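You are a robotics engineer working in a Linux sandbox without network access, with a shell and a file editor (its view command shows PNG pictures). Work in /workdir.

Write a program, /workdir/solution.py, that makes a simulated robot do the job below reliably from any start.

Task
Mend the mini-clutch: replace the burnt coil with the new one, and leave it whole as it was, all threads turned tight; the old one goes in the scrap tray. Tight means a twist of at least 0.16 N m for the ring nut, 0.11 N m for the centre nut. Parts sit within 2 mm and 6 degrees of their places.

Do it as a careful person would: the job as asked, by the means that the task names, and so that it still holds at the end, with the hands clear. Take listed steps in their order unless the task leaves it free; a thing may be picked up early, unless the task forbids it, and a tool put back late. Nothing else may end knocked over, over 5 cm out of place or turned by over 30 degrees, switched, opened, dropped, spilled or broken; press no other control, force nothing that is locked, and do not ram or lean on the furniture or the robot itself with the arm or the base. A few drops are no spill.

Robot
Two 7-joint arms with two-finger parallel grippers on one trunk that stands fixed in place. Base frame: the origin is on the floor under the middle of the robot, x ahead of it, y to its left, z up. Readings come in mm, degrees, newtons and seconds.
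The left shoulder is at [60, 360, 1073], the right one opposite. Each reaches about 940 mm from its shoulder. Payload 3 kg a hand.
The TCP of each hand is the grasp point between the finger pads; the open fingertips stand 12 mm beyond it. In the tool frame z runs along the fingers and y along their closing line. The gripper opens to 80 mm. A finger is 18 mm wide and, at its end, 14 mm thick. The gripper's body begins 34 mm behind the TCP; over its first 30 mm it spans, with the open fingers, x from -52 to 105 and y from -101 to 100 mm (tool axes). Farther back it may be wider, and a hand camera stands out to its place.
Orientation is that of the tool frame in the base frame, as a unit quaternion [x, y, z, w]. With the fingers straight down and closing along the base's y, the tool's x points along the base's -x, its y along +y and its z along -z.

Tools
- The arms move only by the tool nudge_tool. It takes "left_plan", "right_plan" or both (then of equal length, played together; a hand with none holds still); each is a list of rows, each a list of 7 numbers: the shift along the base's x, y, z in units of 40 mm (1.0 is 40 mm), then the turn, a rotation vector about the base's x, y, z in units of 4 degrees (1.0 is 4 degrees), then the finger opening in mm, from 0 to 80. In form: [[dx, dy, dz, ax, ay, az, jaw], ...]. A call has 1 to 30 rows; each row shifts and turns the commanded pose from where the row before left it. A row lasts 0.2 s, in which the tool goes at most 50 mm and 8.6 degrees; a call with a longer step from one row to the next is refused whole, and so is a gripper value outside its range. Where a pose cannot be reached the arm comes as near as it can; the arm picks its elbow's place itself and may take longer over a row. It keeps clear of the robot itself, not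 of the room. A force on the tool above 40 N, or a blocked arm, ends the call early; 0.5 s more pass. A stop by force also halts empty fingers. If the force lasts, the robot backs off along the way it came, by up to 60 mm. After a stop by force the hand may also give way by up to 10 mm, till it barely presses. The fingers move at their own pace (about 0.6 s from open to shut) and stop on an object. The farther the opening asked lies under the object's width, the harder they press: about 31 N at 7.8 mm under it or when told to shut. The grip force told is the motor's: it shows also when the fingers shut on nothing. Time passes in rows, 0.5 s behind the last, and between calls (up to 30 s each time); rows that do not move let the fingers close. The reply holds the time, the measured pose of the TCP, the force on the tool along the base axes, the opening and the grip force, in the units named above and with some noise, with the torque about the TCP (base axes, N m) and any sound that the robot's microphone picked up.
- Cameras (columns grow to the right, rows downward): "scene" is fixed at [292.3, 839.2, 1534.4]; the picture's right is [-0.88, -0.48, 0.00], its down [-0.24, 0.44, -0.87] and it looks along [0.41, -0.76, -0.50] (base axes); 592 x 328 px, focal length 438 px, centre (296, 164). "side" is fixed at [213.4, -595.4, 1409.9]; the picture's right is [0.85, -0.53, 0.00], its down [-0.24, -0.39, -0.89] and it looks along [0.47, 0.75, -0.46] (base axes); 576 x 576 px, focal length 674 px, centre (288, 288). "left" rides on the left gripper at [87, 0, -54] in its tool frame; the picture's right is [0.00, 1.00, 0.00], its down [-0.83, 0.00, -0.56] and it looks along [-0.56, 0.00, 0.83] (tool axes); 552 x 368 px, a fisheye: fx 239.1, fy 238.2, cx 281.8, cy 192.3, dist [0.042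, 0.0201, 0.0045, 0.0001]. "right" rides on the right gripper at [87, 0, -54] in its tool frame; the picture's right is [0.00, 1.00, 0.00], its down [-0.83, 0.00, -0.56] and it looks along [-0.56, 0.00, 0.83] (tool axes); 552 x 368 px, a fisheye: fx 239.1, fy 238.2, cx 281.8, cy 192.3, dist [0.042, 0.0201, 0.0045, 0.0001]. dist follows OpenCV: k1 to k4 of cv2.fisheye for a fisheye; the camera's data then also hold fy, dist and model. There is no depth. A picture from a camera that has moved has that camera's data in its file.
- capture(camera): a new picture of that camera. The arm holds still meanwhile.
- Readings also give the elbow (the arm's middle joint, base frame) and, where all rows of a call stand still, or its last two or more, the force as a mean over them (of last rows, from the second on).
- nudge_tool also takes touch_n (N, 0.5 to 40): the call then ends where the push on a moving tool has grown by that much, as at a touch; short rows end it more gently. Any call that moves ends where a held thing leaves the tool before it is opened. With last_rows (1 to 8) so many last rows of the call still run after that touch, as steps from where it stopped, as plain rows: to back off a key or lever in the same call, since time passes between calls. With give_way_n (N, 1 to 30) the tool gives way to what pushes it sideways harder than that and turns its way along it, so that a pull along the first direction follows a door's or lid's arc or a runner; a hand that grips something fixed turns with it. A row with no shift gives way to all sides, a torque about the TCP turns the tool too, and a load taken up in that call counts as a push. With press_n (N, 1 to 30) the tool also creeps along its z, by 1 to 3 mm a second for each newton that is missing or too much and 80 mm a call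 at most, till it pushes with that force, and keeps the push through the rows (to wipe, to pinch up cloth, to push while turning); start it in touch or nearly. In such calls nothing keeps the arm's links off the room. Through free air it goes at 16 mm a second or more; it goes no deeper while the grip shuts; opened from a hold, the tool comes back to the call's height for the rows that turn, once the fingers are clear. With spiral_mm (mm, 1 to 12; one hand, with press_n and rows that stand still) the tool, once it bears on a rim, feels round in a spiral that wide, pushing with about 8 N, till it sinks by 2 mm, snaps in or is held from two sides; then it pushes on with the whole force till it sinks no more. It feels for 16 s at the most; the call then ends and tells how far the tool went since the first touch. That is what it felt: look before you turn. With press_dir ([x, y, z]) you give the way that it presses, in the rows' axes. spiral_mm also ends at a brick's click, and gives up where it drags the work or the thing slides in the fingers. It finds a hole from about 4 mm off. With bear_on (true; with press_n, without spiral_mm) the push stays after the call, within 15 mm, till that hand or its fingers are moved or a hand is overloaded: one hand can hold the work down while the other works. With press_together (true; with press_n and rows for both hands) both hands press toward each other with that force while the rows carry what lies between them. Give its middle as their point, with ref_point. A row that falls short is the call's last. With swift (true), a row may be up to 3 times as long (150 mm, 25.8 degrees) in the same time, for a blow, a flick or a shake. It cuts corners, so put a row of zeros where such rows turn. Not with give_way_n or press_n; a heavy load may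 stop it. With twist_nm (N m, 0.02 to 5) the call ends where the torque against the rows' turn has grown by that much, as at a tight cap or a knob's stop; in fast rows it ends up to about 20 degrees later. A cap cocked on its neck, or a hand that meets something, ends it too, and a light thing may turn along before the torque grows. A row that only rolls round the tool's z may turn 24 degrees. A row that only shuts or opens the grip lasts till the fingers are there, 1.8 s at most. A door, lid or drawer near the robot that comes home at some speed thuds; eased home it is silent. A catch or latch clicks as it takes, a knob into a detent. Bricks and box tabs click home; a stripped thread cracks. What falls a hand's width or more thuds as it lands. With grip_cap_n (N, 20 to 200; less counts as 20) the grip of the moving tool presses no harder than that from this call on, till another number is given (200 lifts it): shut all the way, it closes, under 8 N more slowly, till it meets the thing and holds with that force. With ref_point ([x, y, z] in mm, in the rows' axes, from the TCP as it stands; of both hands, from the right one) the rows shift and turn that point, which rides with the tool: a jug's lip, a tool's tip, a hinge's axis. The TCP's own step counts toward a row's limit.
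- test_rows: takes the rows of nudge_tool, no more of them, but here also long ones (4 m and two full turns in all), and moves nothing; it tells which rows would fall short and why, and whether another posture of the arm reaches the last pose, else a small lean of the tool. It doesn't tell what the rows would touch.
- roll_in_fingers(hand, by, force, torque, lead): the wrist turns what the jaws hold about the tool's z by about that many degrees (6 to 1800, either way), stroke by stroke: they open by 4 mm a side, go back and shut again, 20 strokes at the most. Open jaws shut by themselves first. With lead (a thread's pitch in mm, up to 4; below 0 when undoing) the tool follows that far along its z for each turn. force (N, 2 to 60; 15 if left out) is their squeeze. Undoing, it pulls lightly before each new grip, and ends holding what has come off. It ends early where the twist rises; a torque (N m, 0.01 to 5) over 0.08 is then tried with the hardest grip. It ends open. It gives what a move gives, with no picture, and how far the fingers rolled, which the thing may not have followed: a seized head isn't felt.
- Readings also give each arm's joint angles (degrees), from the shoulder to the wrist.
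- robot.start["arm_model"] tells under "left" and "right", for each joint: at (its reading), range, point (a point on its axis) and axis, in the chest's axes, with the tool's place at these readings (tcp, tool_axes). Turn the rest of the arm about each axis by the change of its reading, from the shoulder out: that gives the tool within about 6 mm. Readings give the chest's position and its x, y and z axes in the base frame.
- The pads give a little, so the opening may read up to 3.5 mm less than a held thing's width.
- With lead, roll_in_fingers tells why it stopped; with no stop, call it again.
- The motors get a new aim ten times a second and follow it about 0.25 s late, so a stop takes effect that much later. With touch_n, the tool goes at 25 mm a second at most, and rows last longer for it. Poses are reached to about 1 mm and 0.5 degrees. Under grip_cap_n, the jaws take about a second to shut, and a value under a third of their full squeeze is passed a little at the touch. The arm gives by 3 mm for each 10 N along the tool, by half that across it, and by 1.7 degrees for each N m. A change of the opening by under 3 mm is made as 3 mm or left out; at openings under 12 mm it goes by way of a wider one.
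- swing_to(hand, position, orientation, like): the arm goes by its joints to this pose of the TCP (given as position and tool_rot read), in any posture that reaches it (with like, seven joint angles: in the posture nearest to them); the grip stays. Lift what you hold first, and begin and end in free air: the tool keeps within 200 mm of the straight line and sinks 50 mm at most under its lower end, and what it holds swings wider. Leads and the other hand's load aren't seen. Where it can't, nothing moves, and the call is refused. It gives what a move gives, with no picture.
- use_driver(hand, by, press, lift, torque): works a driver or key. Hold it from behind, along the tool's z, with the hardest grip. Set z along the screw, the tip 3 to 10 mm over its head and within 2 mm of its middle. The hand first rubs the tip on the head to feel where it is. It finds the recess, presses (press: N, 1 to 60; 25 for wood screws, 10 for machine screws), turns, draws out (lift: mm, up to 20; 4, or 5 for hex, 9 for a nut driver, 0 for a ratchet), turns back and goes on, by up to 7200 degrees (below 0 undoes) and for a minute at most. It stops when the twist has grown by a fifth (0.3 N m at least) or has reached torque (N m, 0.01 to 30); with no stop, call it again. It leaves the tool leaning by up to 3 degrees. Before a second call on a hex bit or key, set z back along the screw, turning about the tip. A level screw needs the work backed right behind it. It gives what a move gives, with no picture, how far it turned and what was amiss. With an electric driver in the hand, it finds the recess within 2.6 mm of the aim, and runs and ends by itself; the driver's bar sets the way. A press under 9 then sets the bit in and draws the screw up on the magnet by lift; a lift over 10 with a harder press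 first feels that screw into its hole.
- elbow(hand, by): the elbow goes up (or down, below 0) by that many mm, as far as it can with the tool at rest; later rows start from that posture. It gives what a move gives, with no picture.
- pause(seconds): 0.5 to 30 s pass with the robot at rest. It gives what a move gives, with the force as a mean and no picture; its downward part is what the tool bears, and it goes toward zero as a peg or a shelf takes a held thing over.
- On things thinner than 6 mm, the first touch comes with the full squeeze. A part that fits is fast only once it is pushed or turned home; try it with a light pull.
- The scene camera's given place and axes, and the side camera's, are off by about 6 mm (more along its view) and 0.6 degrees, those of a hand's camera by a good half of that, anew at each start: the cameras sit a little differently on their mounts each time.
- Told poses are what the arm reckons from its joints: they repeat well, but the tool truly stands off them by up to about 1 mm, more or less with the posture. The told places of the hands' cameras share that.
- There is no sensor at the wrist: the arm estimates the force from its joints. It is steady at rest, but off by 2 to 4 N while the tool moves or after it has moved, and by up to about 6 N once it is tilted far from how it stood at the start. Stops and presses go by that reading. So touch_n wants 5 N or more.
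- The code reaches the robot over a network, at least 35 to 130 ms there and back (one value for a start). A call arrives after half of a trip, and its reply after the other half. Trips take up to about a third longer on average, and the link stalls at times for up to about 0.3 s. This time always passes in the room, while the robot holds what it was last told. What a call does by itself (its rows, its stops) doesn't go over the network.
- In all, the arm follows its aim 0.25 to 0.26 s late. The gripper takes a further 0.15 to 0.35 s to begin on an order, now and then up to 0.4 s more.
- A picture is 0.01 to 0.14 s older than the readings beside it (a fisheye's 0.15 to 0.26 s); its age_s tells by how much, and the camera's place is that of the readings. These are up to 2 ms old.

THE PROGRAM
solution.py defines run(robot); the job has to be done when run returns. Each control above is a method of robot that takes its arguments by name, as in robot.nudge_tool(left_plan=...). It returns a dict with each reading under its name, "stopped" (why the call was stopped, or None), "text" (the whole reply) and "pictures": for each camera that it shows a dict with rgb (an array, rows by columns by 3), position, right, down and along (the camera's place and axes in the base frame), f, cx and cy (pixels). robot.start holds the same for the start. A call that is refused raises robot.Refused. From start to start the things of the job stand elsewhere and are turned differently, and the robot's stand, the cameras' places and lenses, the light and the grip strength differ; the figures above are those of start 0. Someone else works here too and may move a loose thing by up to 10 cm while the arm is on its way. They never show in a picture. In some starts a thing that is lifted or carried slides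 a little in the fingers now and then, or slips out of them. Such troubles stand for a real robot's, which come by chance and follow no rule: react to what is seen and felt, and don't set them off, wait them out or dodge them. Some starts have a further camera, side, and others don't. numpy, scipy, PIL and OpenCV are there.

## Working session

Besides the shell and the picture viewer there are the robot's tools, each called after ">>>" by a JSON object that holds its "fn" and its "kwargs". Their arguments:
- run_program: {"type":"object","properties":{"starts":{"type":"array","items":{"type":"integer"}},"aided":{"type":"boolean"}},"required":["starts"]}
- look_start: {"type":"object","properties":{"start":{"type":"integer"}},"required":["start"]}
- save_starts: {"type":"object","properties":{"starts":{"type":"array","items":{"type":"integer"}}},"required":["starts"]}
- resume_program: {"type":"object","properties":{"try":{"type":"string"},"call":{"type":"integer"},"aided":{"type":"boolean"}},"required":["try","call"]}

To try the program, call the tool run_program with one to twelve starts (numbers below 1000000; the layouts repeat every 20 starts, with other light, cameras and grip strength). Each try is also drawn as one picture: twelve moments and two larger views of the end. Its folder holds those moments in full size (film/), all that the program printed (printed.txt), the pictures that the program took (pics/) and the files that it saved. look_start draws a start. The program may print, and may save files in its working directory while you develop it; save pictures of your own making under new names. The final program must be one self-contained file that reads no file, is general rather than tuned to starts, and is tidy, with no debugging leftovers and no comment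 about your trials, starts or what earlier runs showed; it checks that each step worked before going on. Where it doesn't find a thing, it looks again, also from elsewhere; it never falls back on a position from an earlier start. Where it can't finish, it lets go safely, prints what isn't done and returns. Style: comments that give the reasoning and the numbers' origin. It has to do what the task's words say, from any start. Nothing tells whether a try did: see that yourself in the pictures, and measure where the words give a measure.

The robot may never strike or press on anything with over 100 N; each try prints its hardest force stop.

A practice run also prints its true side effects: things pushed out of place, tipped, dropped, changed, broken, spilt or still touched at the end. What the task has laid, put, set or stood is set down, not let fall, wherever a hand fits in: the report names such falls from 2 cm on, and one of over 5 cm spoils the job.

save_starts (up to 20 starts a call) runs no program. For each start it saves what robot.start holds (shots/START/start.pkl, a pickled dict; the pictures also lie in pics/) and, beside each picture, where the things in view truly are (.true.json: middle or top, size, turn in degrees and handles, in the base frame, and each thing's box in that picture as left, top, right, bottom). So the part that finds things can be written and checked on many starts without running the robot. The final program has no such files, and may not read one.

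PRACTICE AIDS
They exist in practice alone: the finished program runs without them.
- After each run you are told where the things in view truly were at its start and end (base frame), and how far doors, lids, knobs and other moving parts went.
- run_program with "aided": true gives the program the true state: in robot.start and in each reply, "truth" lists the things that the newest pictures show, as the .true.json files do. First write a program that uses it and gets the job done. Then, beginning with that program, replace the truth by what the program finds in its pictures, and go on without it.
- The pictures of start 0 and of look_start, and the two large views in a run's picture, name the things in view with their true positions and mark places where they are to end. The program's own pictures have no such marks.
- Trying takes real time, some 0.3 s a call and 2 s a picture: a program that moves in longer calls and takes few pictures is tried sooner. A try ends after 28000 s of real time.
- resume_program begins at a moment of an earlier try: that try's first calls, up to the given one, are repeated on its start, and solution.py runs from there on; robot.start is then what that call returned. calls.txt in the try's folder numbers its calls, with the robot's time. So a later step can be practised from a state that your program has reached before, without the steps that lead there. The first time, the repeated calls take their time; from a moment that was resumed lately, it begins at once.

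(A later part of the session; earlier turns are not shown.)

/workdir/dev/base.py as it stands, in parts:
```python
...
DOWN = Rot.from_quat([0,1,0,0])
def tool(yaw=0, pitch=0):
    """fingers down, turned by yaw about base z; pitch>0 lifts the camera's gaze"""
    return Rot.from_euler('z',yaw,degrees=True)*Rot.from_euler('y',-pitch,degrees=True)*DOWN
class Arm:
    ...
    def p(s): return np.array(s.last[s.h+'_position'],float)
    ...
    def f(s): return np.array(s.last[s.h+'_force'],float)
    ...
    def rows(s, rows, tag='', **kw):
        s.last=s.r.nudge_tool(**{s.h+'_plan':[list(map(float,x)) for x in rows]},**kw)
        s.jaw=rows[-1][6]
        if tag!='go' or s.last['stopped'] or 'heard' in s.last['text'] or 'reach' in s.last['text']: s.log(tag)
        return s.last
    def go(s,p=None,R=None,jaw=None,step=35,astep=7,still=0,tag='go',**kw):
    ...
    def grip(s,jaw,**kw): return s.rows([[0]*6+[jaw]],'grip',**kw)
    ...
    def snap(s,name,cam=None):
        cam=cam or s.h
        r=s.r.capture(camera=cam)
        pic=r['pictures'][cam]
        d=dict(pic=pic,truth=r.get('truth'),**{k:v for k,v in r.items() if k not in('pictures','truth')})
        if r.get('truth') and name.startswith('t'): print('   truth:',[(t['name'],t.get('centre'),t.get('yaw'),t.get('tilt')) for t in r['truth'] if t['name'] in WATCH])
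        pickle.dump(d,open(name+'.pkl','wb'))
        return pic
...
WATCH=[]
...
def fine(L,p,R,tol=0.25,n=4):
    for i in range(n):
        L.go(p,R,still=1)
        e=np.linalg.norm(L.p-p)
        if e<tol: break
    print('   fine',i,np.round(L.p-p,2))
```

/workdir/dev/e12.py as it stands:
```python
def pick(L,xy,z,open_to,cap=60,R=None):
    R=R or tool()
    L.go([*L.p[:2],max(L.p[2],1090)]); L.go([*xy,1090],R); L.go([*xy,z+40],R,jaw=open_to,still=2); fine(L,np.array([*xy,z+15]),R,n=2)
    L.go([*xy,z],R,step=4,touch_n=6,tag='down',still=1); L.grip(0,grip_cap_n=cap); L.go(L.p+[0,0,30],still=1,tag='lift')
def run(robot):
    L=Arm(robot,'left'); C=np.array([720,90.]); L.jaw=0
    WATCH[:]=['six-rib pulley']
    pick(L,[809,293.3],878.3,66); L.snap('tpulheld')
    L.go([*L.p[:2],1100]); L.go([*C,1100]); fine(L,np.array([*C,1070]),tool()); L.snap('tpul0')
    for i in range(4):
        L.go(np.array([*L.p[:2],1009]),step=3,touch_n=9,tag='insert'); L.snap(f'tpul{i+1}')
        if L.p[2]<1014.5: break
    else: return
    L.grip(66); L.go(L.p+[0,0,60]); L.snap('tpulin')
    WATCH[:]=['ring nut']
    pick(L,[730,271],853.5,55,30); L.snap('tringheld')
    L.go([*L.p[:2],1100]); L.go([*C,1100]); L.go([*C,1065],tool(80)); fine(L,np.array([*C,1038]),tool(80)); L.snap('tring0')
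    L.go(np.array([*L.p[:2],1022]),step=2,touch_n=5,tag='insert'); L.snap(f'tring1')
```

>>> {"fn": "resume_program", "kwargs": {"try": "runs/016_start2", "call": 445, "aided": true}}

```text
start 2: the program ran to its end; ended at 833 s after 92 calls; force stops 0; side effects: cl ring nut is still touched; picture: runs/017_start2/film.png
truly, at the start (base frame, mm): new coil middle [783.0, -143.0, 852.0], turned -87.0 degrees; six-rib pulley middle [720.0, 90.0, 992.0], turned -90.0 degrees; clutch plate middle [720.0, 90.0, 1013.0], turned -90.0 degrees; dust cap middle [720.0, 90.0, 1036.0], turned -90.0 degrees; burnt coil middle [705.0, 90.0, 982.0], turned -90.0 degrees; scrap top [615.0, -140.0, 844.0], turned -90.0 degrees; scrap tray middle [615.0, -140.0, 855.0], turned -90.0 degrees; leaflet middle [961.0, 188.0, 973.0], turned -90.0 degrees
truly, at the end (base frame, mm): new coil middle [705.0, 90.0, 982.0], turned -91.0 degrees; six-rib pulley middle [720.0, 90.0, 992.0], turned -91.0 degrees; gap shim middle [591.0, 156.0, 860.0], turned -91.0 degrees; clutch plate middle [640.0, 380.0, 853.0], turned -90.0 degrees; ring nut middle [720.0, 90.0, 1013.0], turned -39.0 degrees; centre nut middle [641.0, 270.0, 845.0], turned -120.0 degrees; dust cap middle [561.0, 280.0, 849.0], turned -90.0 degrees; burnt coil middle [619.0, -140.0, 856.0], turned -100.0 degrees; scrap top [615.0, -140.0, 844.0], turned -90.0 degrees; leaflet middle [961.0, 188.0, 973.0], turned -90.0 degrees; scrap tray middle [615.0, -140.0, 855.0], turned -90.0 degrees
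.1] F=[-0.4, 0.1, 0.8] T=[0.02, -0.05, -0.08] w=52.0 g=0.0 stop=
[790.8] grip left p=[ 720.1   89.6 1022.8] ypr=[80.  0.  0.] F=[-1.0, 0.2, 0.9] T=[-0.14, -0.04, -0.09] w=40.8 g=28.7 stop=
[(70.0, -0.21, 40.8), (60.0, -0.16, 40.8), (49.7, -0.08, 40.8), (39.9, -0.01, 40.8), (30.0, 0.03, 40.8), (19.8, -0.04, 40.8), (9.6, 0.07, 40.8), (-0.1, 0.09, 40.8), (-10.1, 0.12, 40.8), (-20.1, -0.01, 40.8), (-30.1, 0.09, 40.8), (-40.0, 0.11, 40.8), (-49.9, 0.04, 40.8), (-59.9, -0.1, 40.8), (-70.3, 0.01, 40.8), (-80.2, -0.03, 40.8), (-90.3, 0.02, 40.8), (-100.3, 0.07, 40.8), (-110.1, 0.04, 40.8), (-120.2, 0.11, 40.8), (-130.5, -0.09, 40.8), (-140.3, 0.03, 40.8), (-150.2, -0.07, 40.8), (-160.3, -0.02, 40.8), (-170.2, -0.01, 40.8), (179.8, 0.02, 40.8), (170.1, 0.15, 40.8), (160.3, 0.24, 40.8)]
   truth: [('ring nut', [720.0, 90.0, 1013.0], -35.0, 0)]
[814.1] grip left p=[ 719.6   89.2 1022.4] ypr=[159.7   0.    0. ] F=[-0.1, 1.1, 0.6] T=[-0.38, 0.25, 0.02] w=51.8 g=0.1 stop=
[820.0] grip left p=[ 720.1   90.1 1022.6] ypr=[80.  -0.1  0.1] F=[-2.3, 2.1, 0.6] T=[-0.11, 0.1, 0.06] w=41.0 g=29.6 stop=
[(71.0, 0.42, 41.0), (60.6, 0.31, 41.0), (50.7, 0.24, 41.2), (41.0, 0.3, 41.0), (30.7, 0.35, 41.0), (20.9, 0.52, 41.2)]
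   truth: [('ring nut', [720.0, 90.0, 1013.0], -39.0, 0)]
[825.8] more left p=[ 720.2   90.2 1022.7] ypr=[18.6 -0.   0.1] F=[-2.1, 3.2, 0.5] T=[0.05, 0.12, 0.41] w=41.2 g=29.1 stop=
[826.8] more left p=[ 720.4   90.3 1022.7] ypr=[16.6 -0.   0.1] F=[-1.8, 2.9, 0.1] T=[0.11, -0.09, 0.42] w=41.0 g=29.2 stop=
   truth: [('ring nut', [720.0, 90.0, 1013.0], -39.0, 0)]
[827.8] more left p=[ 720.5   90.3 1022.7] ypr=[14.7 -0.   0.1] F=[-3.7, 3.3, 0.2] T=[0.03, -0.11, 0.41] w=41.0 g=29.4 stop=
[828.8] more left p=[ 720.4   90.3 1022.7] ypr=[13.  -0.   0.2] F=[-2.3, 3.4, -0.1] T=[0.14, -0.1, 0.55] w=41.0 g=28.6 stop=
   truth: [('ring nut', [720.0, 90.0, 1013.0], -39.0, 0)]
[829.9] more left p=[ 720.1   90.2 1022.7] ypr=[10.9 -0.1  0.1] F=[-3.4, 3.9, 0.5] T=[0.01, 0.03, 0.61] w=41.0 g=28.3 stop=
[830.8] more left p=[ 720.7   90.3 1022.7] ypr=[ 8.8 -0.   0.1] F=[-2.4, 3.6, 0.4] T=[-0.06, 0.01, 0.7] w=41.0 g=28.2 stop=
   truth: [('ring nut', [720.0, 90.0, 1013.0], -39.0, 0)]
[831.9] more left p=[ 720.1   90.3 1022.8] ypr=[ 6.5 -0.1 -0. ] F=[-3.0, 3.4, 0.9] T=[-0.04, 0.07, 0.5] w=40.8 g=27.1 stop=
[832.9] more left p=[ 720.6   90.3 1022.8] ypr=[ 4.8 -0.1 -0. ] F=[-1.4, 2.4, 1.2] T=[0.06, 0.0, 0.4] w=40.8 g=27.7 stop=
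   truth: [('ring nut', [720.0, 90.0, 1013.0], -39.0, 0)]
```

```bash
cd /workdir; tail -1 runs/017_start2/calls.txt; python3 - <<'EOF'
s=open('dev/e12.py').read()
open('dev/base.py','a').write(s[:s.index('def run')])
EOF
cat > dev/e15.py <<'EOF'
def run(robot):
    L=Arm(robot,'left'); C=np.array([720,90.]); L.jaw=0
    WATCH[:]=['ring nut']
    L.grip(0,grip_cap_n=200); 
    out=[]
    for i in range(14):
        L.rows([[0,0,0,0,0,-0.75,0]]*1,'go'); out.append((L.last['left_wrist_torque'][2],L.w,L.last['left_grasp_force']))
    print(out); L.snap('tring')
    L.grip(52); L.go(L.p+[0,0,60]); 
    WATCH[:]=['gap shim']
    pick(L,[591.5,155.5],868,48,20); L.snap('tshim0')
    P=np.array([595,155.])
    fine(L,np.array([*P,880]),tool()); L.go([*P,858],step=2,touch_n=5,tag='set'); L.snap('tshim1')
    L.grip(48); L.go(L.p+[0,0,30],still=1); L.snap('tshim2')
    t=[t for t in robot.capture(camera='left')['truth'] if t['name']=='gap shim'][0]
    if t['tilt']>3: return
    fine(L,np.array([*P,875]),tool()); L.go([*P,t['centre'][2]+9],step=3,still=1,tag='down'); L.grip(0); L.go(L.p+[0,0,30],still=1); L.snap('tshim3')
    L.go([*P,1100]); L.go([*C,1100]); L.go([*C,1060]); fine(L,np.array([*C,1042]),tool()); L.snap('tshim4')
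    L.go([*C,1025],step=2,touch_n=5,tag='set'); L.snap('tshim5');L.grip(48); L.go(L.p+[0,0,40],still=1); L.snap('tshim6')
    WATCH[:]=['clutch plate']
    pick(L,[640.2,380.3],864,72); L.snap('tplate0')
    L.go([*L.p[:2],1100]); L.go([*C,1100]); fine(L,np.array([*C,1070]),tool()); L.snap('tplate1')
    for i in range(3):
        L.go(np.array([*L.p[:2],1020]),step=3,touch_n=8,tag='insert'); L.snap(f'tplate{i+2}')
        if L.p[2]<1025: break
    else: return
    L.grip(72); L.go(L.p+[0,0,50]); L.snap('tplatein')
EOF
cat dev/base.py dev/e15.py > solution.py
```

```text
537 832.9 s capture
```

>>> {"fn": "resume_program", "kwargs": {"try": "runs/017_start2", "call": 537, "aided": true}}

```text
start 2: the program ran to its end; ended at 913 s after 76 calls; force stops 0; side effects: none; picture: runs/018_start2/film.png
truly, at the start (base frame, mm): new coil middle [783.0, -143.0, 852.0], turned -87.0 degrees; six-rib pulley middle [720.0, 90.0, 992.0], turned -90.0 degrees; clutch plate middle [720.0, 90.0, 1013.0], turned -90.0 degrees; dust cap middle [720.0, 90.0, 1036.0], turned -90.0 degrees; burnt coil middle [705.0, 90.0, 982.0], turned -90.0 degrees; scrap top [615.0, -140.0, 844.0], turned -90.0 degrees; scrap tray middle [615.0, -140.0, 855.0], turned -90.0 degrees; leaflet middle [961.0, 188.0, 973.0], turned -90.0 degrees
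truly, at the end (base frame, mm): new coil middle [705.0, 90.0, 982.0], turned -91.0 degrees; six-rib pulley middle [720.0, 90.0, 992.0], turned -91.0 degrees; gap shim middle [720.0, 90.0, 1021.0], turned -88.0 degrees; clutch plate middle [720.0, 90.0, 1013.0], turned -90.0 degrees; ring nut middle [720.0, 90.0, 1013.0], turned -39.0 degrees; centre nut middle [641.0, 270.0, 845.0], turned -120.0 degrees; dust cap middle [561.0, 280.0, 849.0], turned -90.0 degrees; burnt coil middle [619.0, -140.0, 856.0], turned -100.0 degrees; scrap top [615.0, -140.0, 844.0], turned -90.0 degrees; leaflet middle [961.0, 188.0, 973.0], turned -90.0 degrees; scrap tray middle [615.0, -140.0, 855.0], turned -90.0 degrees
 g=17.4 stop=
[857.8] lift left p=[592.3 155.  898.6] ypr=[0.2 0.1 0.2] F=[-1.9, -0.5, -0.9] T=[-0.04, -0.27, -0.09] w=34.0 g=17.8 stop=
   truth: [('gap shim', [592.0, 155.0, 890.0], -91.0, 26)]
   fine 3 [ 0.9  0.1 -0.5]
[864.2] set left p=[594.8 154.8 865.5] ypr=[0.1 0.1 0. ] F=[-0.6, -0.7, 1.7] T=[-0.08, -0.17, 0.12] w=34.0 g=16.9 stop=stopped in row 9 (left hand): the force on the tool changed by as much as w
   truth: [('gap shim', [594.0, 154.0, 857.0], -91.0, 4)]
[865.4] grip left p=[594.8 154.8 865.4] ypr=[0.1 0.1 0. ] F=[-0.5, -0.7, 1.5] T=[-0.1, -0.18, 0.12] w=48.0 g=0.0 stop=
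   truth: [('gap shim', [594.0, 154.0, 857.0], -91.0, 0)]
   fine 3 [0.2 0.5 0. ]
[872.0] down left p=[594.8 155.2 865.9] ypr=[-0.   0.1 -0.2] F=[0.2, 0.4, 1.4] T=[-0.07, 0.01, 0.02] w=48.0 g=0.2 stop=
[873.6] grip left p=[594.9 155.2 866. ] ypr=[-0.   0.1 -0.2] F=[0.2, 0.5, 1.3] T=[-0.06, 0.0, 0.02] w=34.0 g=17.6 stop=
   truth: [('gap shim', [594.0, 155.0, 887.0], -91.0, 0)]
   fine 0 [-0.1  0.1  0.1]
   truth: [('gap shim', [720.0, 90.0, 1033.0], -91.0, 0)]
[882.9] set left p=[ 720.    90.3 1030.6] ypr=[ 0.  -0.1 -0.2] F=[-0.3, 0.3, 1.4] T=[-0.13, -0.02, 0.01] w=34.0 g=17.1 stop=stopped in row 9 (left hand): the force on the tool changed by as much as w
   truth: [('gap shim', [720.0, 90.0, 1021.0], -91.0, 0)]
[884.1] grip left p=[ 720.    90.3 1030.6] ypr=[ 0.  -0.1 -0.2] F=[-0.5, 0.3, 1.1] T=[-0.12, -0.01, 0.01] w=48.0 g=0.0 stop=
   truth: [('gap shim', [720.0, 90.0, 1021.0], -91.0, 0)]
   fine 1 [ 0.  -0.1  0.2]
[895.9] down left p=[640.4 380.4 864.4] ypr=[-0.2 -0.2 -0.3] F=[-0.8, 0.4, 3.0] T=[-0.27, -0.03, -0.05] w=72.0 g=0.0 stop=
[897.6] grip left p=[640.4 380.4 864.4] ypr=[-0.2 -0.2 -0.3] F=[-0.2, 0.8, 3.0] T=[-0.33, 0.04, -0.06] w=57.8 g=37.4 stop=
[898.6] lift left p=[640.6 379.6 894.1] ypr=[-0.2 -0.3  0. ] F=[-1.8, -0.5, -3.2] T=[-0.11, -0.13, -0.1] w=57.8 g=36.7 stop=
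   truth: [('clutch plate', [640.0, 380.0, 883.0], -90.0, 0)]
   fine 3 [ 0.3  0.2 -0.5]
   truth: [('clutch plate', [720.0, 90.0, 1058.0], -90.0, 1)]
[911.1] insert left p=[ 720.7   90.2 1024.9] ypr=[-0.1 -0.2  0.2] F=[-0.5, 0.4, -2.5] T=[-0.04, 0.03, 0.03] w=57.8 g=36.5 stop=stopped in row 17 (left hand): the force on the tool changed by as much as 
   truth: [('clutch plate', [720.0, 90.0, 1013.0], -90.0, 0)]
[912.1] grip left p=[ 720.    89.8 1024.7] ypr=[-0.2  0.2  0.2] F=[0.3, 0.5, 1.0] T=[-0.07, 0.13, 0.12] w=71.8 g=0.0 stop=
   truth: [('clutch plate', [720.0, 90.0, 1013.0], -90.0, 0)]
```

```bash
cd /workdir; tail -1 runs/018_start2/calls.txt; head -3 runs/018_start2/printed.txt | cut -c1-400; cat > dev/e16.py <<'EOF'
def yaw(L):
    y=(L.R*DOWN.inv()).as_euler('ZYX',degrees=True)[0]; return y-360 if y>110 else y
def run(robot):
    L=Arm(robot,'left'); C=np.array([720,90.]); L.jaw=72
    WATCH[:]=['centre nut']
    pick(L,[641,270],854.5,30,25,tool(0)); L.snap('tnut0')
    L.go([*L.p[:2],1100]); L.go([*C,1100],tool(80)); fine(L,np.array([*C,1060]),tool(80)); L.snap('tnut1')
    L.go([*C,1040],step=2,touch_n=5,tag='set'); L.snap('tnut2')
    L.rows([[0,0,0,0,0,0,0]]*4,'press',press_n=4)
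    for i in range(10):
        L.rows([[0,0,-1.25/360*15/40,0,0,-3.75,0]]*20,'on',twist_nm=0.3)
        st=L.last['stopped']
        L.snap(f'tnut{i+3}')
        if st or L.w>13.3: break
        z=L.p[2]
        L.grip(26)
        L.rows([[0,0,0,0,0,5,26]]*15,'go'); L.go([*C,z],tool(80),still=1)
        L.grip(0,grip_cap_n=25)
    out=[]
    for i in range(24):
        L.rows([[0,0,0,0,0,-0.75,0]]*1,'go'); out.append((round(float(yaw(L))),L.last['left_wrist_torque'][2],L.w))
    print(out); L.snap('tnutend')
EOF
cat dev/base.py dev/e16.py > solution.py
```

```text
613 913.1 s capture
[834.2] grip left p=[ 720.8   90.4 1022.7] ypr=[ 4.7 -0.2 -0. ] F=[1.2, 0.8, 1.2] T=[0.03, -0.03, 0.35] w=40.5 g=35.9 stop=
[(0.5, 41.0, 36.9), (0.6, 41.0, 36.9), (0.58, 41.0, 37.0), (0.5, 41.0, 37.3), (0.27, 41.0, 36.7), (0.14, 41.0, 37.2), (0.29, 41.0, 37.2), (0.44, 41.0, 36.9), (0.48, 40.5, 36.3), (0.4, 40.5, 36.0), (0.46, 41.0, 37.2), (0.52, 41.0, 37.3), (0.57, 41.0, 37.1), (0.52, 41.0, 37.2)]
   truth: [('ring nut', [720.0, 90.0, 1013.0], -39.0, 0)]
```

>>> {"fn": "resume_program", "kwargs": {"try": "runs/018_start2", "call": 613, "aided": true}}

```text
start 2: the program ran to its end; ended at 975 s after 52 calls; force stops 0; side effects: cl nut is still touched; picture: runs/019_start2/film.png
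truly, at the start (base frame, mm): new coil middle [783.0, -143.0, 852.0], turned -87.0 degrees; six-rib pulley middle [720.0, 90.0, 992.0], turned -90.0 degrees; clutch plate middle [720.0, 90.0, 1013.0], turned -90.0 degrees; dust cap middle [720.0, 90.0, 1036.0], turned -90.0 degrees; burnt coil middle [705.0, 90.0, 982.0], turned -90.0 degrees; scrap top [615.0, -140.0, 844.0], turned -90.0 degrees; scrap tray middle [615.0, -140.0, 855.0], turned -90.0 degrees; leaflet middle [961.0, 188.0, 973.0], turned -90.0 degrees
truly, at the end (base frame, mm): new coil middle [705.0, 90.0, 982.0], turned -91.0 degrees; six-rib pulley middle [720.0, 90.0, 992.0], turned -91.0 degrees; gap shim middle [720.0, 90.0, 1021.0], turned -88.0 degrees; clutch plate middle [720.0, 90.0, 1013.0], turned -90.0 degrees; ring nut middle [720.0, 90.0, 1013.0], turned -39.0 degrees; centre nut middle [720.0, 90.0, 1036.0], turned 41.0 degrees; dust cap middle [561.0, 280.0, 849.0], turned -90.0 degrees; burnt coil middle [619.0, -140.0, 856.0], turned -100.0 degrees; scrap top [615.0, -140.0, 844.0], turned -90.0 degrees; leaflet middle [961.0, 188.0, 973.0], turned -90.0 degrees; scrap tray middle [615.0, -140.0, 855.0], turned -90.0 degrees
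   fine 1 [-0.6  0.6  0.8]
[921.3] down left p=[641.5 269.3 854.4] ypr=[ 0.5 -0.1 -0. ] F=[0.1, 1.0, 0.5] T=[-0.22, -0.05, 0.02] w=30.0 g=0.1 stop=
[923.3] grip left p=[641.5 269.2 854.4] ypr=[ 0.5 -0.1 -0. ] F=[0.1, 1.0, 0.3] T=[-0.22, -0.05, 0.02] w=12.5 g=21.9 stop=
[924.3] lift left p=[641.3 269.4 884.6] ypr=[0.3 0.3 0. ] F=[-0.5, 0.3, 0.2] T=[-0.12, -0.1, 0.07] w=12.5 g=22.2 stop=
   truth: [('centre nut', [641.0, 269.0, 875.0], -120.0, 0)]
   fine 3 [-0.4  0.4 -0.3]
   truth: [('centre nut', [719.0, 89.0, 1050.0], -40.0, 0)]
[935.5] set left p=[ 720.2   90.8 1048.7] ypr=[80.   0.   0.2] F=[0.0, 0.7, 1.2] T=[-0.26, -0.06, -0.04] w=12.5 g=22.1 stop=stopped in row 7 (left hand): the force on the tool changed by as much as w
   truth: [('centre nut', [720.0, 90.0, 1039.0], -40.0, 0)]
[936.9] press left p=[ 720.2   90.8 1048.7] ypr=[80.  0.  0.] F=[1.8, 1.9, 4.4] T=[-0.25, -0.03, -0.03] w=12.5 g=21.8 stop=
[942.7] on left p=[ 719.8   90.5 1047.4] ypr=[140.1  -0.1   0. ] F=[1.7, 2.3, 5.1] T=[-0.25, 0.05, 0.0] w=12.5 g=22.8 stop=
   truth: [('centre nut', [720.0, 90.0, 1038.0], 20.0, 0)]
[944.4] grip left p=[ 719.8   90.5 1047.4] ypr=[140.1  -0.1   0. ] F=[0.1, 0.2, 1.4] T=[-0.26, 0.01, -0.02] w=25.5 g=0.2 stop=
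[950.8] grip left p=[ 719.9   89.5 1047.7] ypr=[79.7  0.2  0.1] F=[-2.7, -1.3, 0.0] T=[0.03, -0.07, -0.15] w=12.5 g=19.4 stop=
[956.3] on left p=[ 720.8   90.4 1046.6] ypr=[173.1   0.2   0.1] F=[0.3, 0.9, 0.6] T=[-0.08, -0.05, 0.17] w=12.5 g=19.3 stop=stopped in row 19 (left hand): the torque grew by the amount asked; the com
   truth: [('centre nut', [720.0, 90.0, 1037.0], 114.0, 0)]
[(-190, 0.2, 12.5), (-193, 0.24, 12.5), (-196, 0.18, 12.5), (-199, 0.06, 12.5), (-202, 0.05, 12.5), (-205, 0.09, 12.5), (-208, 0.05, 12.5), (-211, 0.06, 12.5), (-214, 0.11, 12.5), (-217, 0.1, 12.5), (-220, 0.07, 12.5), (-223, 0.05, 12.5), (-226, 0.03, 12.5), (-229, 0.07, 12.5), (-232, 0.09, 12.5), (-235, 0.05, 12.5), (-238, -0.01, 12.5), (-241, -0.02, 12.5), (-244, -0.04, 12.5), (-247, 0.06, 12.5), (-250, 0.08, 12.5), (107, 0.03, 12.5), (104, 0.13, 12.5), (101, 0.19, 12.5)]
   truth: [('centre nut', [720.0, 90.0, 1036.0], 41.0, 0)]
```

```bash
cd /workdir; tail -1 runs/019_start2/calls.txt; grep '^\[(' runs/017_start2/printed.txt | head -2 | sed 's/, 4[01]\.[0-9])/)/g'; cat > dev/e17.py <<'EOF'
def yaw(L):
    y=(L.R*DOWN.inv()).as_euler('ZYX',degrees=True)[0]; return y-360 if y>95 else y
def run(robot):
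    L=Arm(robot,'left'); C=np.array([720,90.]); L.jaw=0
    WATCH[:]=['centre nut']
    z=1044.5
    for i in range(7):
        L.grip(26); y0=101-360 if i==0 else yaw(L)
        tgt=y0+300
        L.rows([[0,0,0,0,0,5,26]]*15,'go'); L.go([*C,z],tool(tgt),still=1)
        L.grip(0,grip_cap_n=25)
        out=[];stall=False
        for k in range(20):
            L.rows([[0,0,-1.25/360*15/40,0,0,-3.75,0]],'go'); out.append((L.last['left_wrist_torque'][2],L.w))
            if L.w>12.9: stall=True; break
        print(out); L.snap(f'tnut{i}')
        z-=1.04
        if stall: break
    out=[]
    for i in range(24):
        L.rows([[0,0,0,0,0,-0.75,0]]*1,'go'); out.append((round(float(yaw(L))),L.last['left_wrist_torque'][2],L.w))
        if i%8==7: L.snap('tnutend')
    print(out)
EOF
sed -i 's/y0=101-360 if i==0 else yaw(L)/y0=-259/' dev/e17.py
cat dev/base.py dev/e17.py > solution.py
```

```text
665 975.2 s capture
[(69.6, -0.07), (60.0, -0.09), (49.5, -0.16), (39.7, -0.19), (29.8, -0.31), (20.0, -0.27), (9.6, -0.1), (-0.3, 0.05), (-10.2, -0.11), (-20.3, -0.09), (-30.3, -0.01), (-40.2, -0.02), (-50.2, 0.07), (-60.3, 0.03), (-70.0, 0.02), (-80.0, -0.02), (-90.2, 0.03), (-100.3, 0.02), (-110.0, -0.1), (-120.3, -0.18), (-130.5, -0.15), (-140.3, -0.1), (-150.3, 0.05), (-160.3, -0.02), (-170.1, -0.02), (179.7, -0.06), (169.8, -0.15), (159.9, -0.11)]
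[(70.0, -0.21), (60.0, -0.16), (49.7, -0.08), (39.9, -0.01), (30.0, 0.03), (19.8, -0.04), (9.6, 0.07), (-0.1, 0.09), (-10.1, 0.12), (-20.1, -0.01), (-30.1, 0.09), (-40.0, 0.11), (-49.9, 0.04), (-59.9, -0.1), (-70.3, 0.01), (-80.2, -0.03), (-90.3, 0.02), (-100.3, 0.07), (-110.1, 0.04), (-120.2, 0.11), (-130.5, -0.09), (-140.3, 0.03), (-150.2, -0.07), (-160.3, -0.02), (-170.2, -0.01), (179.8, 0.02), (170.1, 0.15), (160.3, 0.24)]
```

>>> {"fn": "resume_program", "kwargs": {"try": "runs/019_start2", "call": 665, "aided": true}}

```text
start 2: the program ran to its end; ended at 1026 s after 58 calls; force stops 0; side effects: cl nut is still touched; picture: runs/020_start2/film.png
truly, at the start (base frame, mm): new coil middle [783.0, -143.0, 852.0], turned -87.0 degrees; six-rib pulley middle [720.0, 90.0, 992.0], turned -90.0 degrees; clutch plate middle [720.0, 90.0, 1013.0], turned -90.0 degrees; dust cap middle [720.0, 90.0, 1036.0], turned -90.0 degrees; burnt coil middle [705.0, 90.0, 982.0], turned -90.0 degrees; scrap top [615.0, -140.0, 844.0], turned -90.0 degrees; scrap tray middle [615.0, -140.0, 855.0], turned -90.0 degrees; leaflet middle [961.0, 188.0, 973.0], turned -90.0 degrees
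truly, at the end (base frame, mm): new coil middle [705.0, 90.0, 982.0], turned -91.0 degrees; six-rib pulley middle [720.0, 90.0, 992.0], turned -91.0 degrees; clutch plate middle [720.0, 90.0, 1013.0], turned -90.0 degrees; centre nut middle [720.0, 90.0, 1035.0], turned 13.0 degrees; dust cap middle [561.0, 280.0, 849.0], turned -90.0 degrees; burnt coil middle [619.0, -140.0, 856.0], turned -100.0 degrees; scrap top [615.0, -140.0, 844.0], turned -90.0 degrees; leaflet middle [961.0, 188.0, 973.0], turned -90.0 degrees; scrap tray middle [615.0, -140.0, 855.0], turned -90.0 degrees
[976.4] grip left p=[ 721.1   90.4 1046.4] ypr=[100.9   0.2   0. ] F=[-0.8, -0.8, 0.0] T=[0.1, -0.08, 0.13] w=25.5 g=0.0 stop=
[982.5] grip left p=[ 720.2   90.4 1045.6] ypr=[40.7  0.2 -0.4] F=[-0.4, 0.2, 1.4] T=[0.01, 0.04, -0.07] w=12.5 g=19.4 stop=
[(0.01, 12.5), (0.07, 12.5), (-0.02, 12.5), (-0.11, 12.5), (0.0, 12.5), (-0.13, 12.5), (-0.18, 12.5), (-0.01, 12.5), (0.02, 12.5), (0.08, 12.5), (-0.05, 12.5), (-0.02, 12.5), (0.07, 12.5), (0.07, 12.5), (0.09, 12.5), (-0.08, 12.5), (-0.02, 12.5), (0.02, 12.5), (-0.07, 12.5), (0.03, 12.5)]
   truth: [('centre nut', [720.0, 90.0, 1035.0], 101.0, 0)]
[999.6] grip left p=[ 720.    90.1 1044.5] ypr=[100.7  -0.   -0.4] F=[0.3, -0.4, -0.1] T=[-0.06, 0.06, 0.05] w=25.5 g=0.0 stop=
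[1005.8] grip left p=[ 720.    90.1 1043.8] ypr=[40.6  0.  -0.1] F=[-3.1, 1.4, 0.0] T=[0.07, -0.04, -0.05] w=15.8 g=22.1 stop=
[(-0.04, 15.8)]
   truth: [('centre nut', [720.0, 90.0, 1035.0], 85.0, 0)]
   truth: [('centre nut', [720.0, 90.0, 1035.0], 61.0, 0)]
   truth: [('centre nut', [720.0, 90.0, 1035.0], 37.0, 0)]
   truth: [('centre nut', [720.0, 90.0, 1035.0], 13.0, 0)]
[(22, -0.02, 12.5), (19, -0.04, 12.5), (16, -0.06, 12.5), (13, -0.1, 12.5), (10, -0.07, 12.5), (8, -0.11, 12.5), (4, -0.08, 12.5), (1, -0.01, 12.5), (-1, -0.1, 12.5), (-4, -0.03, 12.5), (-8, 0.02, 12.5), (-11, 0.01, 12.5), (-14, 0.08, 12.5), (-16, 0.0, 12.5), (-20, 0.05, 12.5), (-22, 0.04, 12.5), (-26, 0.01, 12.5), (-28, 0.0, 12.5), (-32, -0.03, 12.5), (-34, -0.04, 12.5), (-37, -0.05, 12.5), (-41, -0.07, 12.5), (-43, -0.05, 12.5), (-47, 0.06, 12.5)]
```

```bash
cd /workdir; tail -1 runs/020_start2/calls.txt; cat > dev/e17.py <<'EOF'
def yaw(L):
    y=(L.R*DOWN.inv()).as_euler('ZYX',degrees=True)[0]; return y-360 if y>95 else y
def run(robot):
    L=Arm(robot,'left'); C=np.array([720,90.]); L.jaw=0
    WATCH[:]=['centre nut']
    z=1045.2
    for i in range(7):
        L.grip(26); y0=yaw(L)
        n=int((75-y0)//60)
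        L.rows([[0,0,0,0,0,5,26]]*(3*n),'go'); L.go([*C,z],tool(y0+60*n),still=1)
        L.grip(0,grip_cap_n=25)
        out=[];stall=False
        for k in range(14):
            L.rows([[0,0,-1.25/360*20/40,0,0,-5,0]],'go'); out.append((L.last['left_wrist_torque'][2],L.w))
            z-=1.25/18
            if L.w>12.9: stall=True; break
        print(out); L.snap(f'tnut{i}')
        if stall: break
    out=[]
    for i in range(24):
        L.rows([[0,0,0,0,0,-0.75,0]]*1,'go'); out.append((round(float(yaw(L))),L.last['left_wrist_torque'][2],L.w))
        if i%8==7: L.snap('tnutend')
    print(out)
EOF
cat dev/base.py dev/e17.py > solution.py
```

```text
723 1026.1 s capture
```

>>> {"fn": "resume_program", "kwargs": {"try": "runs/020_start2", "call": 723, "aided": true}}

```text
start 2: the program ran to its end; ended at 1129 s after 109 calls; force stops 0; side effects: cl nut is still touched; picture: runs/021_start2/film.png
truly, at the start (base frame, mm): new coil middle [783.0, -143.0, 852.0], turned -87.0 degrees; six-rib pulley middle [720.0, 90.0, 992.0], turned -90.0 degrees; clutch plate middle [720.0, 90.0, 1013.0], turned -90.0 degrees; dust cap middle [720.0, 90.0, 1036.0], turned -90.0 degrees; burnt coil middle [705.0, 90.0, 982.0], turned -90.0 degrees; scrap top [615.0, -140.0, 844.0], turned -90.0 degrees; scrap tray middle [615.0, -140.0, 855.0], turned -90.0 degrees; leaflet middle [961.0, 188.0, 973.0], turned -90.0 degrees
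truly, at the end (base frame, mm): new coil middle [705.0, 90.0, 982.0], turned -91.0 degrees; six-rib pulley middle [720.0, 90.0, 992.0], turned -91.0 degrees; clutch plate middle [720.0, 90.0, 1013.0], turned -92.0 degrees; centre nut middle [720.0, 90.0, 1031.0], turned -31.0 degrees; dust cap middle [561.0, 280.0, 849.0], turned -90.0 degrees; burnt coil middle [619.0, -140.0, 856.0], turned -100.0 degrees; scrap top [615.0, -140.0, 844.0], turned -90.0 degrees; leaflet middle [961.0, 188.0, 973.0], turned -90.0 degrees; scrap tray middle [615.0, -140.0, 855.0], turned -90.0 degrees
p=[ 720.5   90.1 1043.8] ypr=[152.9   0.1  -0.2] F=[0.5, -1.2, 0.9] T=[-0.09, 0.06, -0.07] w=25.5 g=0.1 stop=
[1050.6] grip left p=[ 720.1   90.1 1043.9] ypr=[32.4 -0.3 -0.1] F=[-0.2, -1.0, 0.3] T=[0.05, 0.04, -0.06] w=12.5 g=19.4 stop=
[(-0.01, 12.5), (0.08, 12.5), (0.02, 12.5), (0.05, 12.5), (-0.02, 12.5), (0.09, 12.5), (-0.06, 12.5), (-0.06, 12.5), (0.02, 12.5), (0.04, 12.5), (0.06, 12.5), (-0.08, 12.5), (-0.06, 12.5), (-0.09, 12.5)]
   truth: [('centre nut', [720.0, 90.0, 1033.0], 173.0, 0)]
[1062.4] grip left p=[ 719.2   90.8 1042.8] ypr=[112.6   0.   -0.2] F=[-0.8, 0.3, -0.2] T=[-0.21, -0.08, -0.08] w=25.5 g=0.1 stop=
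[1069.2] grip left p=[ 719.8   89.7 1042.6] ypr=[52.4 -0.1  0.1] F=[0.6, 0.8, 1.3] T=[0.11, 0.13, 0.07] w=12.5 g=19.9 stop=
[(-0.22, 12.5), (-0.05, 12.5), (0.05, 12.5), (-0.04, 12.5), (-0.06, 12.5), (-0.02, 12.5), (-0.04, 12.5), (-0.09, 12.5), (-0.06, 12.5), (0.01, 12.5), (-0.07, 12.5), (0.01, 12.5), (-0.03, 12.5), (-0.02, 12.5)]
   truth: [('centre nut', [720.0, 90.0, 1032.0], -107.0, 0)]
[1081.6] grip left p=[ 720.4   89.7 1041.7] ypr=[132.2   0.3   0. ] F=[0.3, 0.4, 1.9] T=[-0.05, 0.04, -0.01] w=25.5 g=0.0 stop=
[1088.4] grip left p=[ 719.9   89.8 1042.4] ypr=[71.9 -0.1  0.1] F=[0.6, 0.9, 1.1] T=[-0.24, 0.08, 0.09] w=12.5 g=19.4 stop=
[(0.0, 12.5), (-0.03, 12.5), (-0.18, 12.5), (0.02, 12.5), (0.05, 12.5), (0.08, 12.5), (-0.06, 12.5), (0.01, 12.5), (0.15, 12.5), (0.13, 12.5), (0.0, 12.5), (0.04, 12.5), (0.01, 12.5), (0.08, 12.8)]
   truth: [('centre nut', [720.0, 90.0, 1031.0], -26.0, 0)]
[1100.8] grip left p=[ 719.7   89.3 1041.4] ypr=[151.8   0.    0. ] F=[0.8, 1.5, -0.1] T=[-0.32, 0.05, 0.02] w=25.8 g=0.1 stop=
[1107.1] grip left p=[ 719.3   90.  1041.1] ypr=[31.7  0.1  0. ] F=[-0.2, 2.2, -0.2] T=[-0.28, -0.04, -0.08] w=12.5 g=21.4 stop=
[(-0.08, 14.0)]
   truth: [('centre nut', [720.0, 90.0, 1031.0], -28.0, 0)]
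   truth: [('centre nut', [720.0, 90.0, 1031.0], -29.0, 0)]
   truth: [('centre nut', [720.0, 90.0, 1031.0], -29.0, 0)]
   truth: [('centre nut', [720.0, 90.0, 1031.0], -31.0, 0)]
[(9, 0.06, 14.0), (6, 0.13, 14.2), (3, 0.06, 14.2), (0, 0.05, 14.2), (-3, -0.03, 14.2), (-7, 0.0, 14.0), (-10, -0.01, 14.0), (-13, -0.05, 13.8), (-15, -0.03, 13.5), (-18, -0.04, 13.5), (-22, -0.04, 13.0), (-25, -0.03, 12.8), (-27, 0.08, 12.5), (-30, 0.23, 12.5), (-33, 0.24, 13.0), (-36, 0.29, 13.0), (-39, 0.3, 13.2), (-42, 0.26, 13.5), (-45, 0.2, 13.8), (-49, 0.18, 14.0), (-51, 0.27, 14.0), (-54, 0.15, 14.2), (-57, 0.08, 14.2), (-61, 0.13, 14.2)]
```

```bash
cd /workdir; tail -1 runs/021_start2/calls.txt; cat > dev/e18.py <<'EOF'
def yaw(L):
    y=(L.R*DOWN.inv()).as_euler('ZYX',degrees=True)[0]; return y-360 if y>95 else y
def run(robot):
    L=Arm(robot,'left'); C=np.array([720,90.]); L.jaw=0
    WATCH[:]=['centre nut','clutch plate']
    for cap in (30,200):
        L.grip(26); L.go([*C,1041],tool(29),still=1); L.grip(0,grip_cap_n=cap)
        out=[]
        for i in range(30):
            L.rows([[0,0,0,0,0,-1,0]]*1,'go'); out.append((L.last['left_wrist_torque'][2],L.w))
            if i%15==14: L.snap('tnutend')
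        print(out)
    L.grip(30); L.go(L.p+[0,0,50]); L.go(R=tool())
    WATCH[:]=['dust cap']
    pick(L,[561,280.2],855,42,30); L.snap('tcap0')
    L.go([*L.p[:2],1100]); L.go([*C,1100]); fine(L,np.array([*C,1060]),tool()); L.snap('tcap1')
    L.go([*C,1036],step=2,touch_n=5,tag='set'); L.snap('tcap2')
    for i in range(12):
        L.rows([[0,0,-1/40,0,0,0,0]]+[[0]*7]*2,'push')
        if L.f[2]>28: break
    L.snap('tcap3')
EOF
cat dev/base.py dev/e18.py > solution.py
```

```text
832 1128.8 s capture
```

>>> {"fn": "resume_program", "kwargs": {"try": "runs/021_start2", "call": 832, "aided": true}}

```text
start 2: the program ran to its end; ended at 1231 s after 104 calls; force stops 0; side effects: cl cap is still touched; picture: runs/022_start2/film.png
truly, at the start (base frame, mm): new coil middle [783.0, -143.0, 852.0], turned -87.0 degrees; six-rib pulley middle [720.0, 90.0, 992.0], turned -90.0 degrees; clutch plate middle [720.0, 90.0, 1013.0], turned -90.0 degrees; dust cap middle [720.0, 90.0, 1036.0], turned -90.0 degrees; burnt coil middle [705.0, 90.0, 982.0], turned -90.0 degrees; scrap top [615.0, -140.0, 844.0], turned -90.0 degrees; scrap tray middle [615.0, -140.0, 855.0], turned -90.0 degrees; leaflet middle [961.0, 188.0, 973.0], turned -90.0 degrees
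truly, at the end (base frame, mm): new coil middle [705.0, 90.0, 982.0], turned -91.0 degrees; six-rib pulley middle [720.0, 90.0, 992.0], turned -91.0 degrees; clutch plate middle [720.0, 90.0, 1013.0], turned -100.0 degrees; dust cap middle [720.0, 90.0, 1036.0], turned -89.0 degrees; burnt coil middle [619.0, -140.0, 856.0], turned -100.0 degrees; scrap top [615.0, -140.0, 844.0], turned -90.0 degrees; leaflet middle [961.0, 188.0, 973.0], turned -90.0 degrees; scrap tray middle [615.0, -140.0, 855.0], turned -90.0 degrees
   90.5 1040.6] ypr=[-91.2  -0.1  -0.1] F=[0.5, 0.0, 0.7] T=[-0.1, 0.1, 0.04] w=30.0 g=0.0 stop=
   fine 1 [ 0.2  0.3 -0.2]
[1202.2] down left p=[561.1 279.8 855.3] ypr=[-0.3 -0.3  0.1] F=[0.3, 0.8, 1.8] T=[-0.23, -0.03, 0.13] w=42.0 g=0.1 stop=
[1203.9] grip left p=[561.1 280.  855.4] ypr=[-0.5 -0.1  0.5] F=[0.4, 0.5, 1.5] T=[-0.24, -0.12, 0.12] w=24.2 g=28.9 stop=
[1205.0] lift left p=[561.1 280.  885.2] ypr=[-0.3 -0.1  0.3] F=[0.1, -1.4, -0.4] T=[-0.16, -0.07, 0.06] w=24.2 g=28.6 stop=
   truth: [('dust cap', [561.0, 280.0, 879.0], -90.0, 0)]
   fine 3 [-1.1  0.1  0.4]
   truth: [('dust cap', [719.0, 90.0, 1054.0], -89.0, 0)]
[1216.3] set left p=[ 720.    90.1 1043.8] ypr=[ 0.2 -0.1  0.5] F=[0.5, 0.2, 2.2] T=[-0.09, -0.14, 0.0] w=24.2 g=28.7 stop=stopped in row 11 (left hand): the force on the tool changed by as much as 
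   truth: [('dust cap', [720.0, 90.0, 1038.0], -89.0, 0)]
[1217.5] push left p=[ 720.    90.  1043.7] ypr=[ 0.2 -0.2  0.5] F=[0.4, 0.2, 4.1] T=[-0.11, -0.15, 0.0] w=24.2 g=29.1 stop=
[1218.7] push left p=[ 720.    89.9 1043.7] ypr=[ 0.2 -0.2  0.5] F=[0.4, 0.3, 5.9] T=[-0.1, -0.13, 0.0] w=24.2 g=29.1 stop=
[1219.9] push left p=[ 720.1   89.8 1043.6] ypr=[ 0.2 -0.2  0.5] F=[0.2, 0.4, 7.7] T=[-0.09, -0.15, -0.01] w=24.2 g=29.4 stop=
[1221.0] push left p=[ 720.2   89.7 1043.6] ypr=[ 0.3 -0.3  0.5] F=[0.2, 0.6, 9.4] T=[-0.1, -0.13, -0.01] w=24.2 g=29.2 stop=
[1222.2] push left p=[ 720.3   89.6 1043.6] ypr=[ 0.3 -0.3  0.5] F=[0.0, 1.0, 11.2] T=[-0.09, -0.12, -0.02] w=24.2 g=28.7 stop=
[1223.4] push left p=[ 720.5   89.6 1043.6] ypr=[ 0.3 -0.3  0.5] F=[-0.4, 1.5, 13.0] T=[-0.1, -0.11, -0.01] w=24.2 g=29.3 stop=
[1224.6] push left p=[ 720.2   89.7 1043.5] ypr=[ 0.3 -0.5  0.5] F=[0.6, 0.1, 14.4] T=[-0.09, -0.13, -0.02] w=24.2 g=28.8 stop=
[1225.8] push left p=[ 720.5   89.6 1043.5] ypr=[ 0.3 -0.5  0.5] F=[-0.6, 1.8, 16.3] T=[-0.08, -0.11, -0.01] w=24.2 g=29.5 stop=
[1227.0] push left p=[ 720.3   89.7 1043.4] ypr=[ 0.3 -0.5  0.5] F=[0.3, 0.7, 17.8] T=[-0.08, -0.12, -0.01] w=24.2 g=29.3 stop=
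[1228.1] push left p=[ 720.4   90.5 1042.5] ypr=[ 0.3 -0.5  0.5] F=[0.1, 3.4, 18.1] T=[-0.06, -0.05, -0.02] w=24.2 g=28.9 stop=
      ['heard: snap']
[1229.3] push left p=[ 720.4   90.5 1042.5] ypr=[ 0.3 -0.5  0.5] F=[-0.4, 3.6, 20.0] T=[-0.06, -0.05, 0.0] w=24.2 g=29.1 stop=
[1230.5] push left p=[ 720.4   90.5 1042.5] ypr=[ 0.5 -0.6  0.5] F=[-0.4, 3.8, 21.3] T=[-0.05, -0.05, 0.01] w=24.2 g=29.4 stop=
   truth: [('dust cap', [720.0, 90.0, 1036.0], -89.0, 0)]
```

```bash
cd /workdir; head -16 runs/022_start2/printed.txt | cut -c1-520; ls -la --time-style=full-iso runs/ | tail -5
```

```text
[1129.7] grip left p=[ 719.1   89.9 1040.7] ypr=[-60.5   0.2   0.1] F=[-0.3, -1.3, 1.5] T=[0.0, -0.11, 0.0] w=26.2 g=0.0 stop=
[1134.5] grip left p=[ 720.6   90.4 1040.8] ypr=[29.2 -0.3  0.1] F=[-3.9, 2.9, 1.1] T=[-0.2, -0.08, 0.19] w=12.5 g=26.9 stop=
   truth: [('clutch plate', [720.0, 90.0, 1013.0], -94.0, 0), ('centre nut', [720.0, 90.0, 1031.0], -33.0, 0)]
   truth: [('clutch plate', [720.0, 90.0, 1013.0], -96.0, 0), ('centre nut', [720.0, 90.0, 1031.0], -35.0, 0)]
[(0.41, 12.8), (0.26, 13.0), (0.05, 13.2), (0.15, 13.5), (0.18, 13.8), (0.09, 14.0), (0.0, 14.0), (0.03, 14.0), (-0.01, 14.0), (-0.08, 14.0), (-0.07, 13.8), (-0.09, 13.5), (0.0, 13.2), (-0.04, 12.8), (-0.07, 12.5), (0.15, 12.5), (0.2, 12.8), (0.19, 13.0), (0.18, 13.5), (0.17, 13.8), (0.18, 14.0), (0.2, 14.0), (0.18, 14.0), (0.08, 14.0), (0.01, 14.0), (0.03, 14.0), (-0.03, 13.8), (-0.06, 13.5), (-0.06, 13.0), (-0.09, 12.8)]
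[1159.1] grip left p=[ 720.1   89.6 1040.6] ypr=[-90.8  -0.1  -0.1] F=[0.4, -0.9, -0.8] T=[-0.06, 0.14, 0.02] w=25.8 g=0.1 stop=
[1164.6] grip left p=[ 720.4   90.2 1040.8] ypr=[28.5 -0.1 -0. ] F=[-1.3, 1.8, 1.1] T=[0.01, 0.12, -0.01] w=12.5 g=36.9 stop=
   truth: [('clutch plate', [720.0, 90.0, 1013.0], -98.0, 0), ('centre nut', [720.0, 90.0, 1031.0], -38.0, 0)]
   truth: [('clutch plate', [720.0, 90.0, 1013.0], -100.0, 0), ('centre nut', [720.0, 90.0, 1031.0], -40.0, 0)]
[(0.14, 12.5), (0.23, 12.5), (0.28, 12.8), (0.16, 13.2), (0.14, 13.5), (0.26, 13.8), (0.24, 13.8), (0.3, 14.0), (0.23, 14.0), (0.13, 14.0), (0.12, 14.0), (0.01, 13.8), (0.01, 13.5), (-0.04, 13.2), (-0.09, 12.8), (-0.1, 12.5), (0.09, 12.5), (0.26, 12.5), (0.24, 13.0), (0.23, 13.2), (0.28, 13.5), (0.27, 13.8), (0.13, 14.0), (0.12, 14.0), (0.11, 14.0), (0.1, 14.0), (-0.09, 14.0), (-0.14, 13.8), (-0.08, 13.5), (-0.05, 13.0)]
[1189.2] grip left p=[ 721.1   90.5 1040.6] ypr=[-91.2  -0.1  -0.1] F=[0.5, 0.0, 0.7] T=[-0.1, 0.1, 0.04] w=30.0 g=0.0 stop=
   fine 1 [ 0.2  0.3 -0.2]
[1202.2] down left p=[561.1 279.8 855.3] ypr=[-0.3 -0.3  0.1] F=[0.3, 0.8, 1.8] T=[-0.23, -0.03, 0.13] w=42.0 g=0.1 stop=
[1203.9] grip left p=[561.1 280.  855.4] ypr=[-0.5 -0.1  0.5] F=[0.4, 0.5, 1.5] T=[-0.24, -0.12, 0.12] w=24.2 g=28.9 stop=
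[1205.0] lift left p=[561.1 280.  885.2] ypr=[-0.3 -0.1  0.3] F=[0.1, -1.4, -0.4] T=[-0.16, -0.07, 0.06] w=24.2 g=28.6 stop=
   truth: [('dust cap', [561.0, 280.0, 879.0], -90.0, 0)]
drwxr-xr-x  4 agent agent 4096 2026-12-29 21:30:38.976488199 +0000 018_start2
drwxr-xr-x  4 agent agent 4096 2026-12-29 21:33:59.872497803 +0000 019_start2
drwxr-xr-x  4 agent agent 4096 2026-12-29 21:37:01.376506480 +0000 020_start2
drwxr-xr-x  4 agent agent 4096 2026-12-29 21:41:46.940520132 +0000 021_start2
drwxr-xr-x  4 agent agent 4096 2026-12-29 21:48:33.748539580 +0000 022_start2
```

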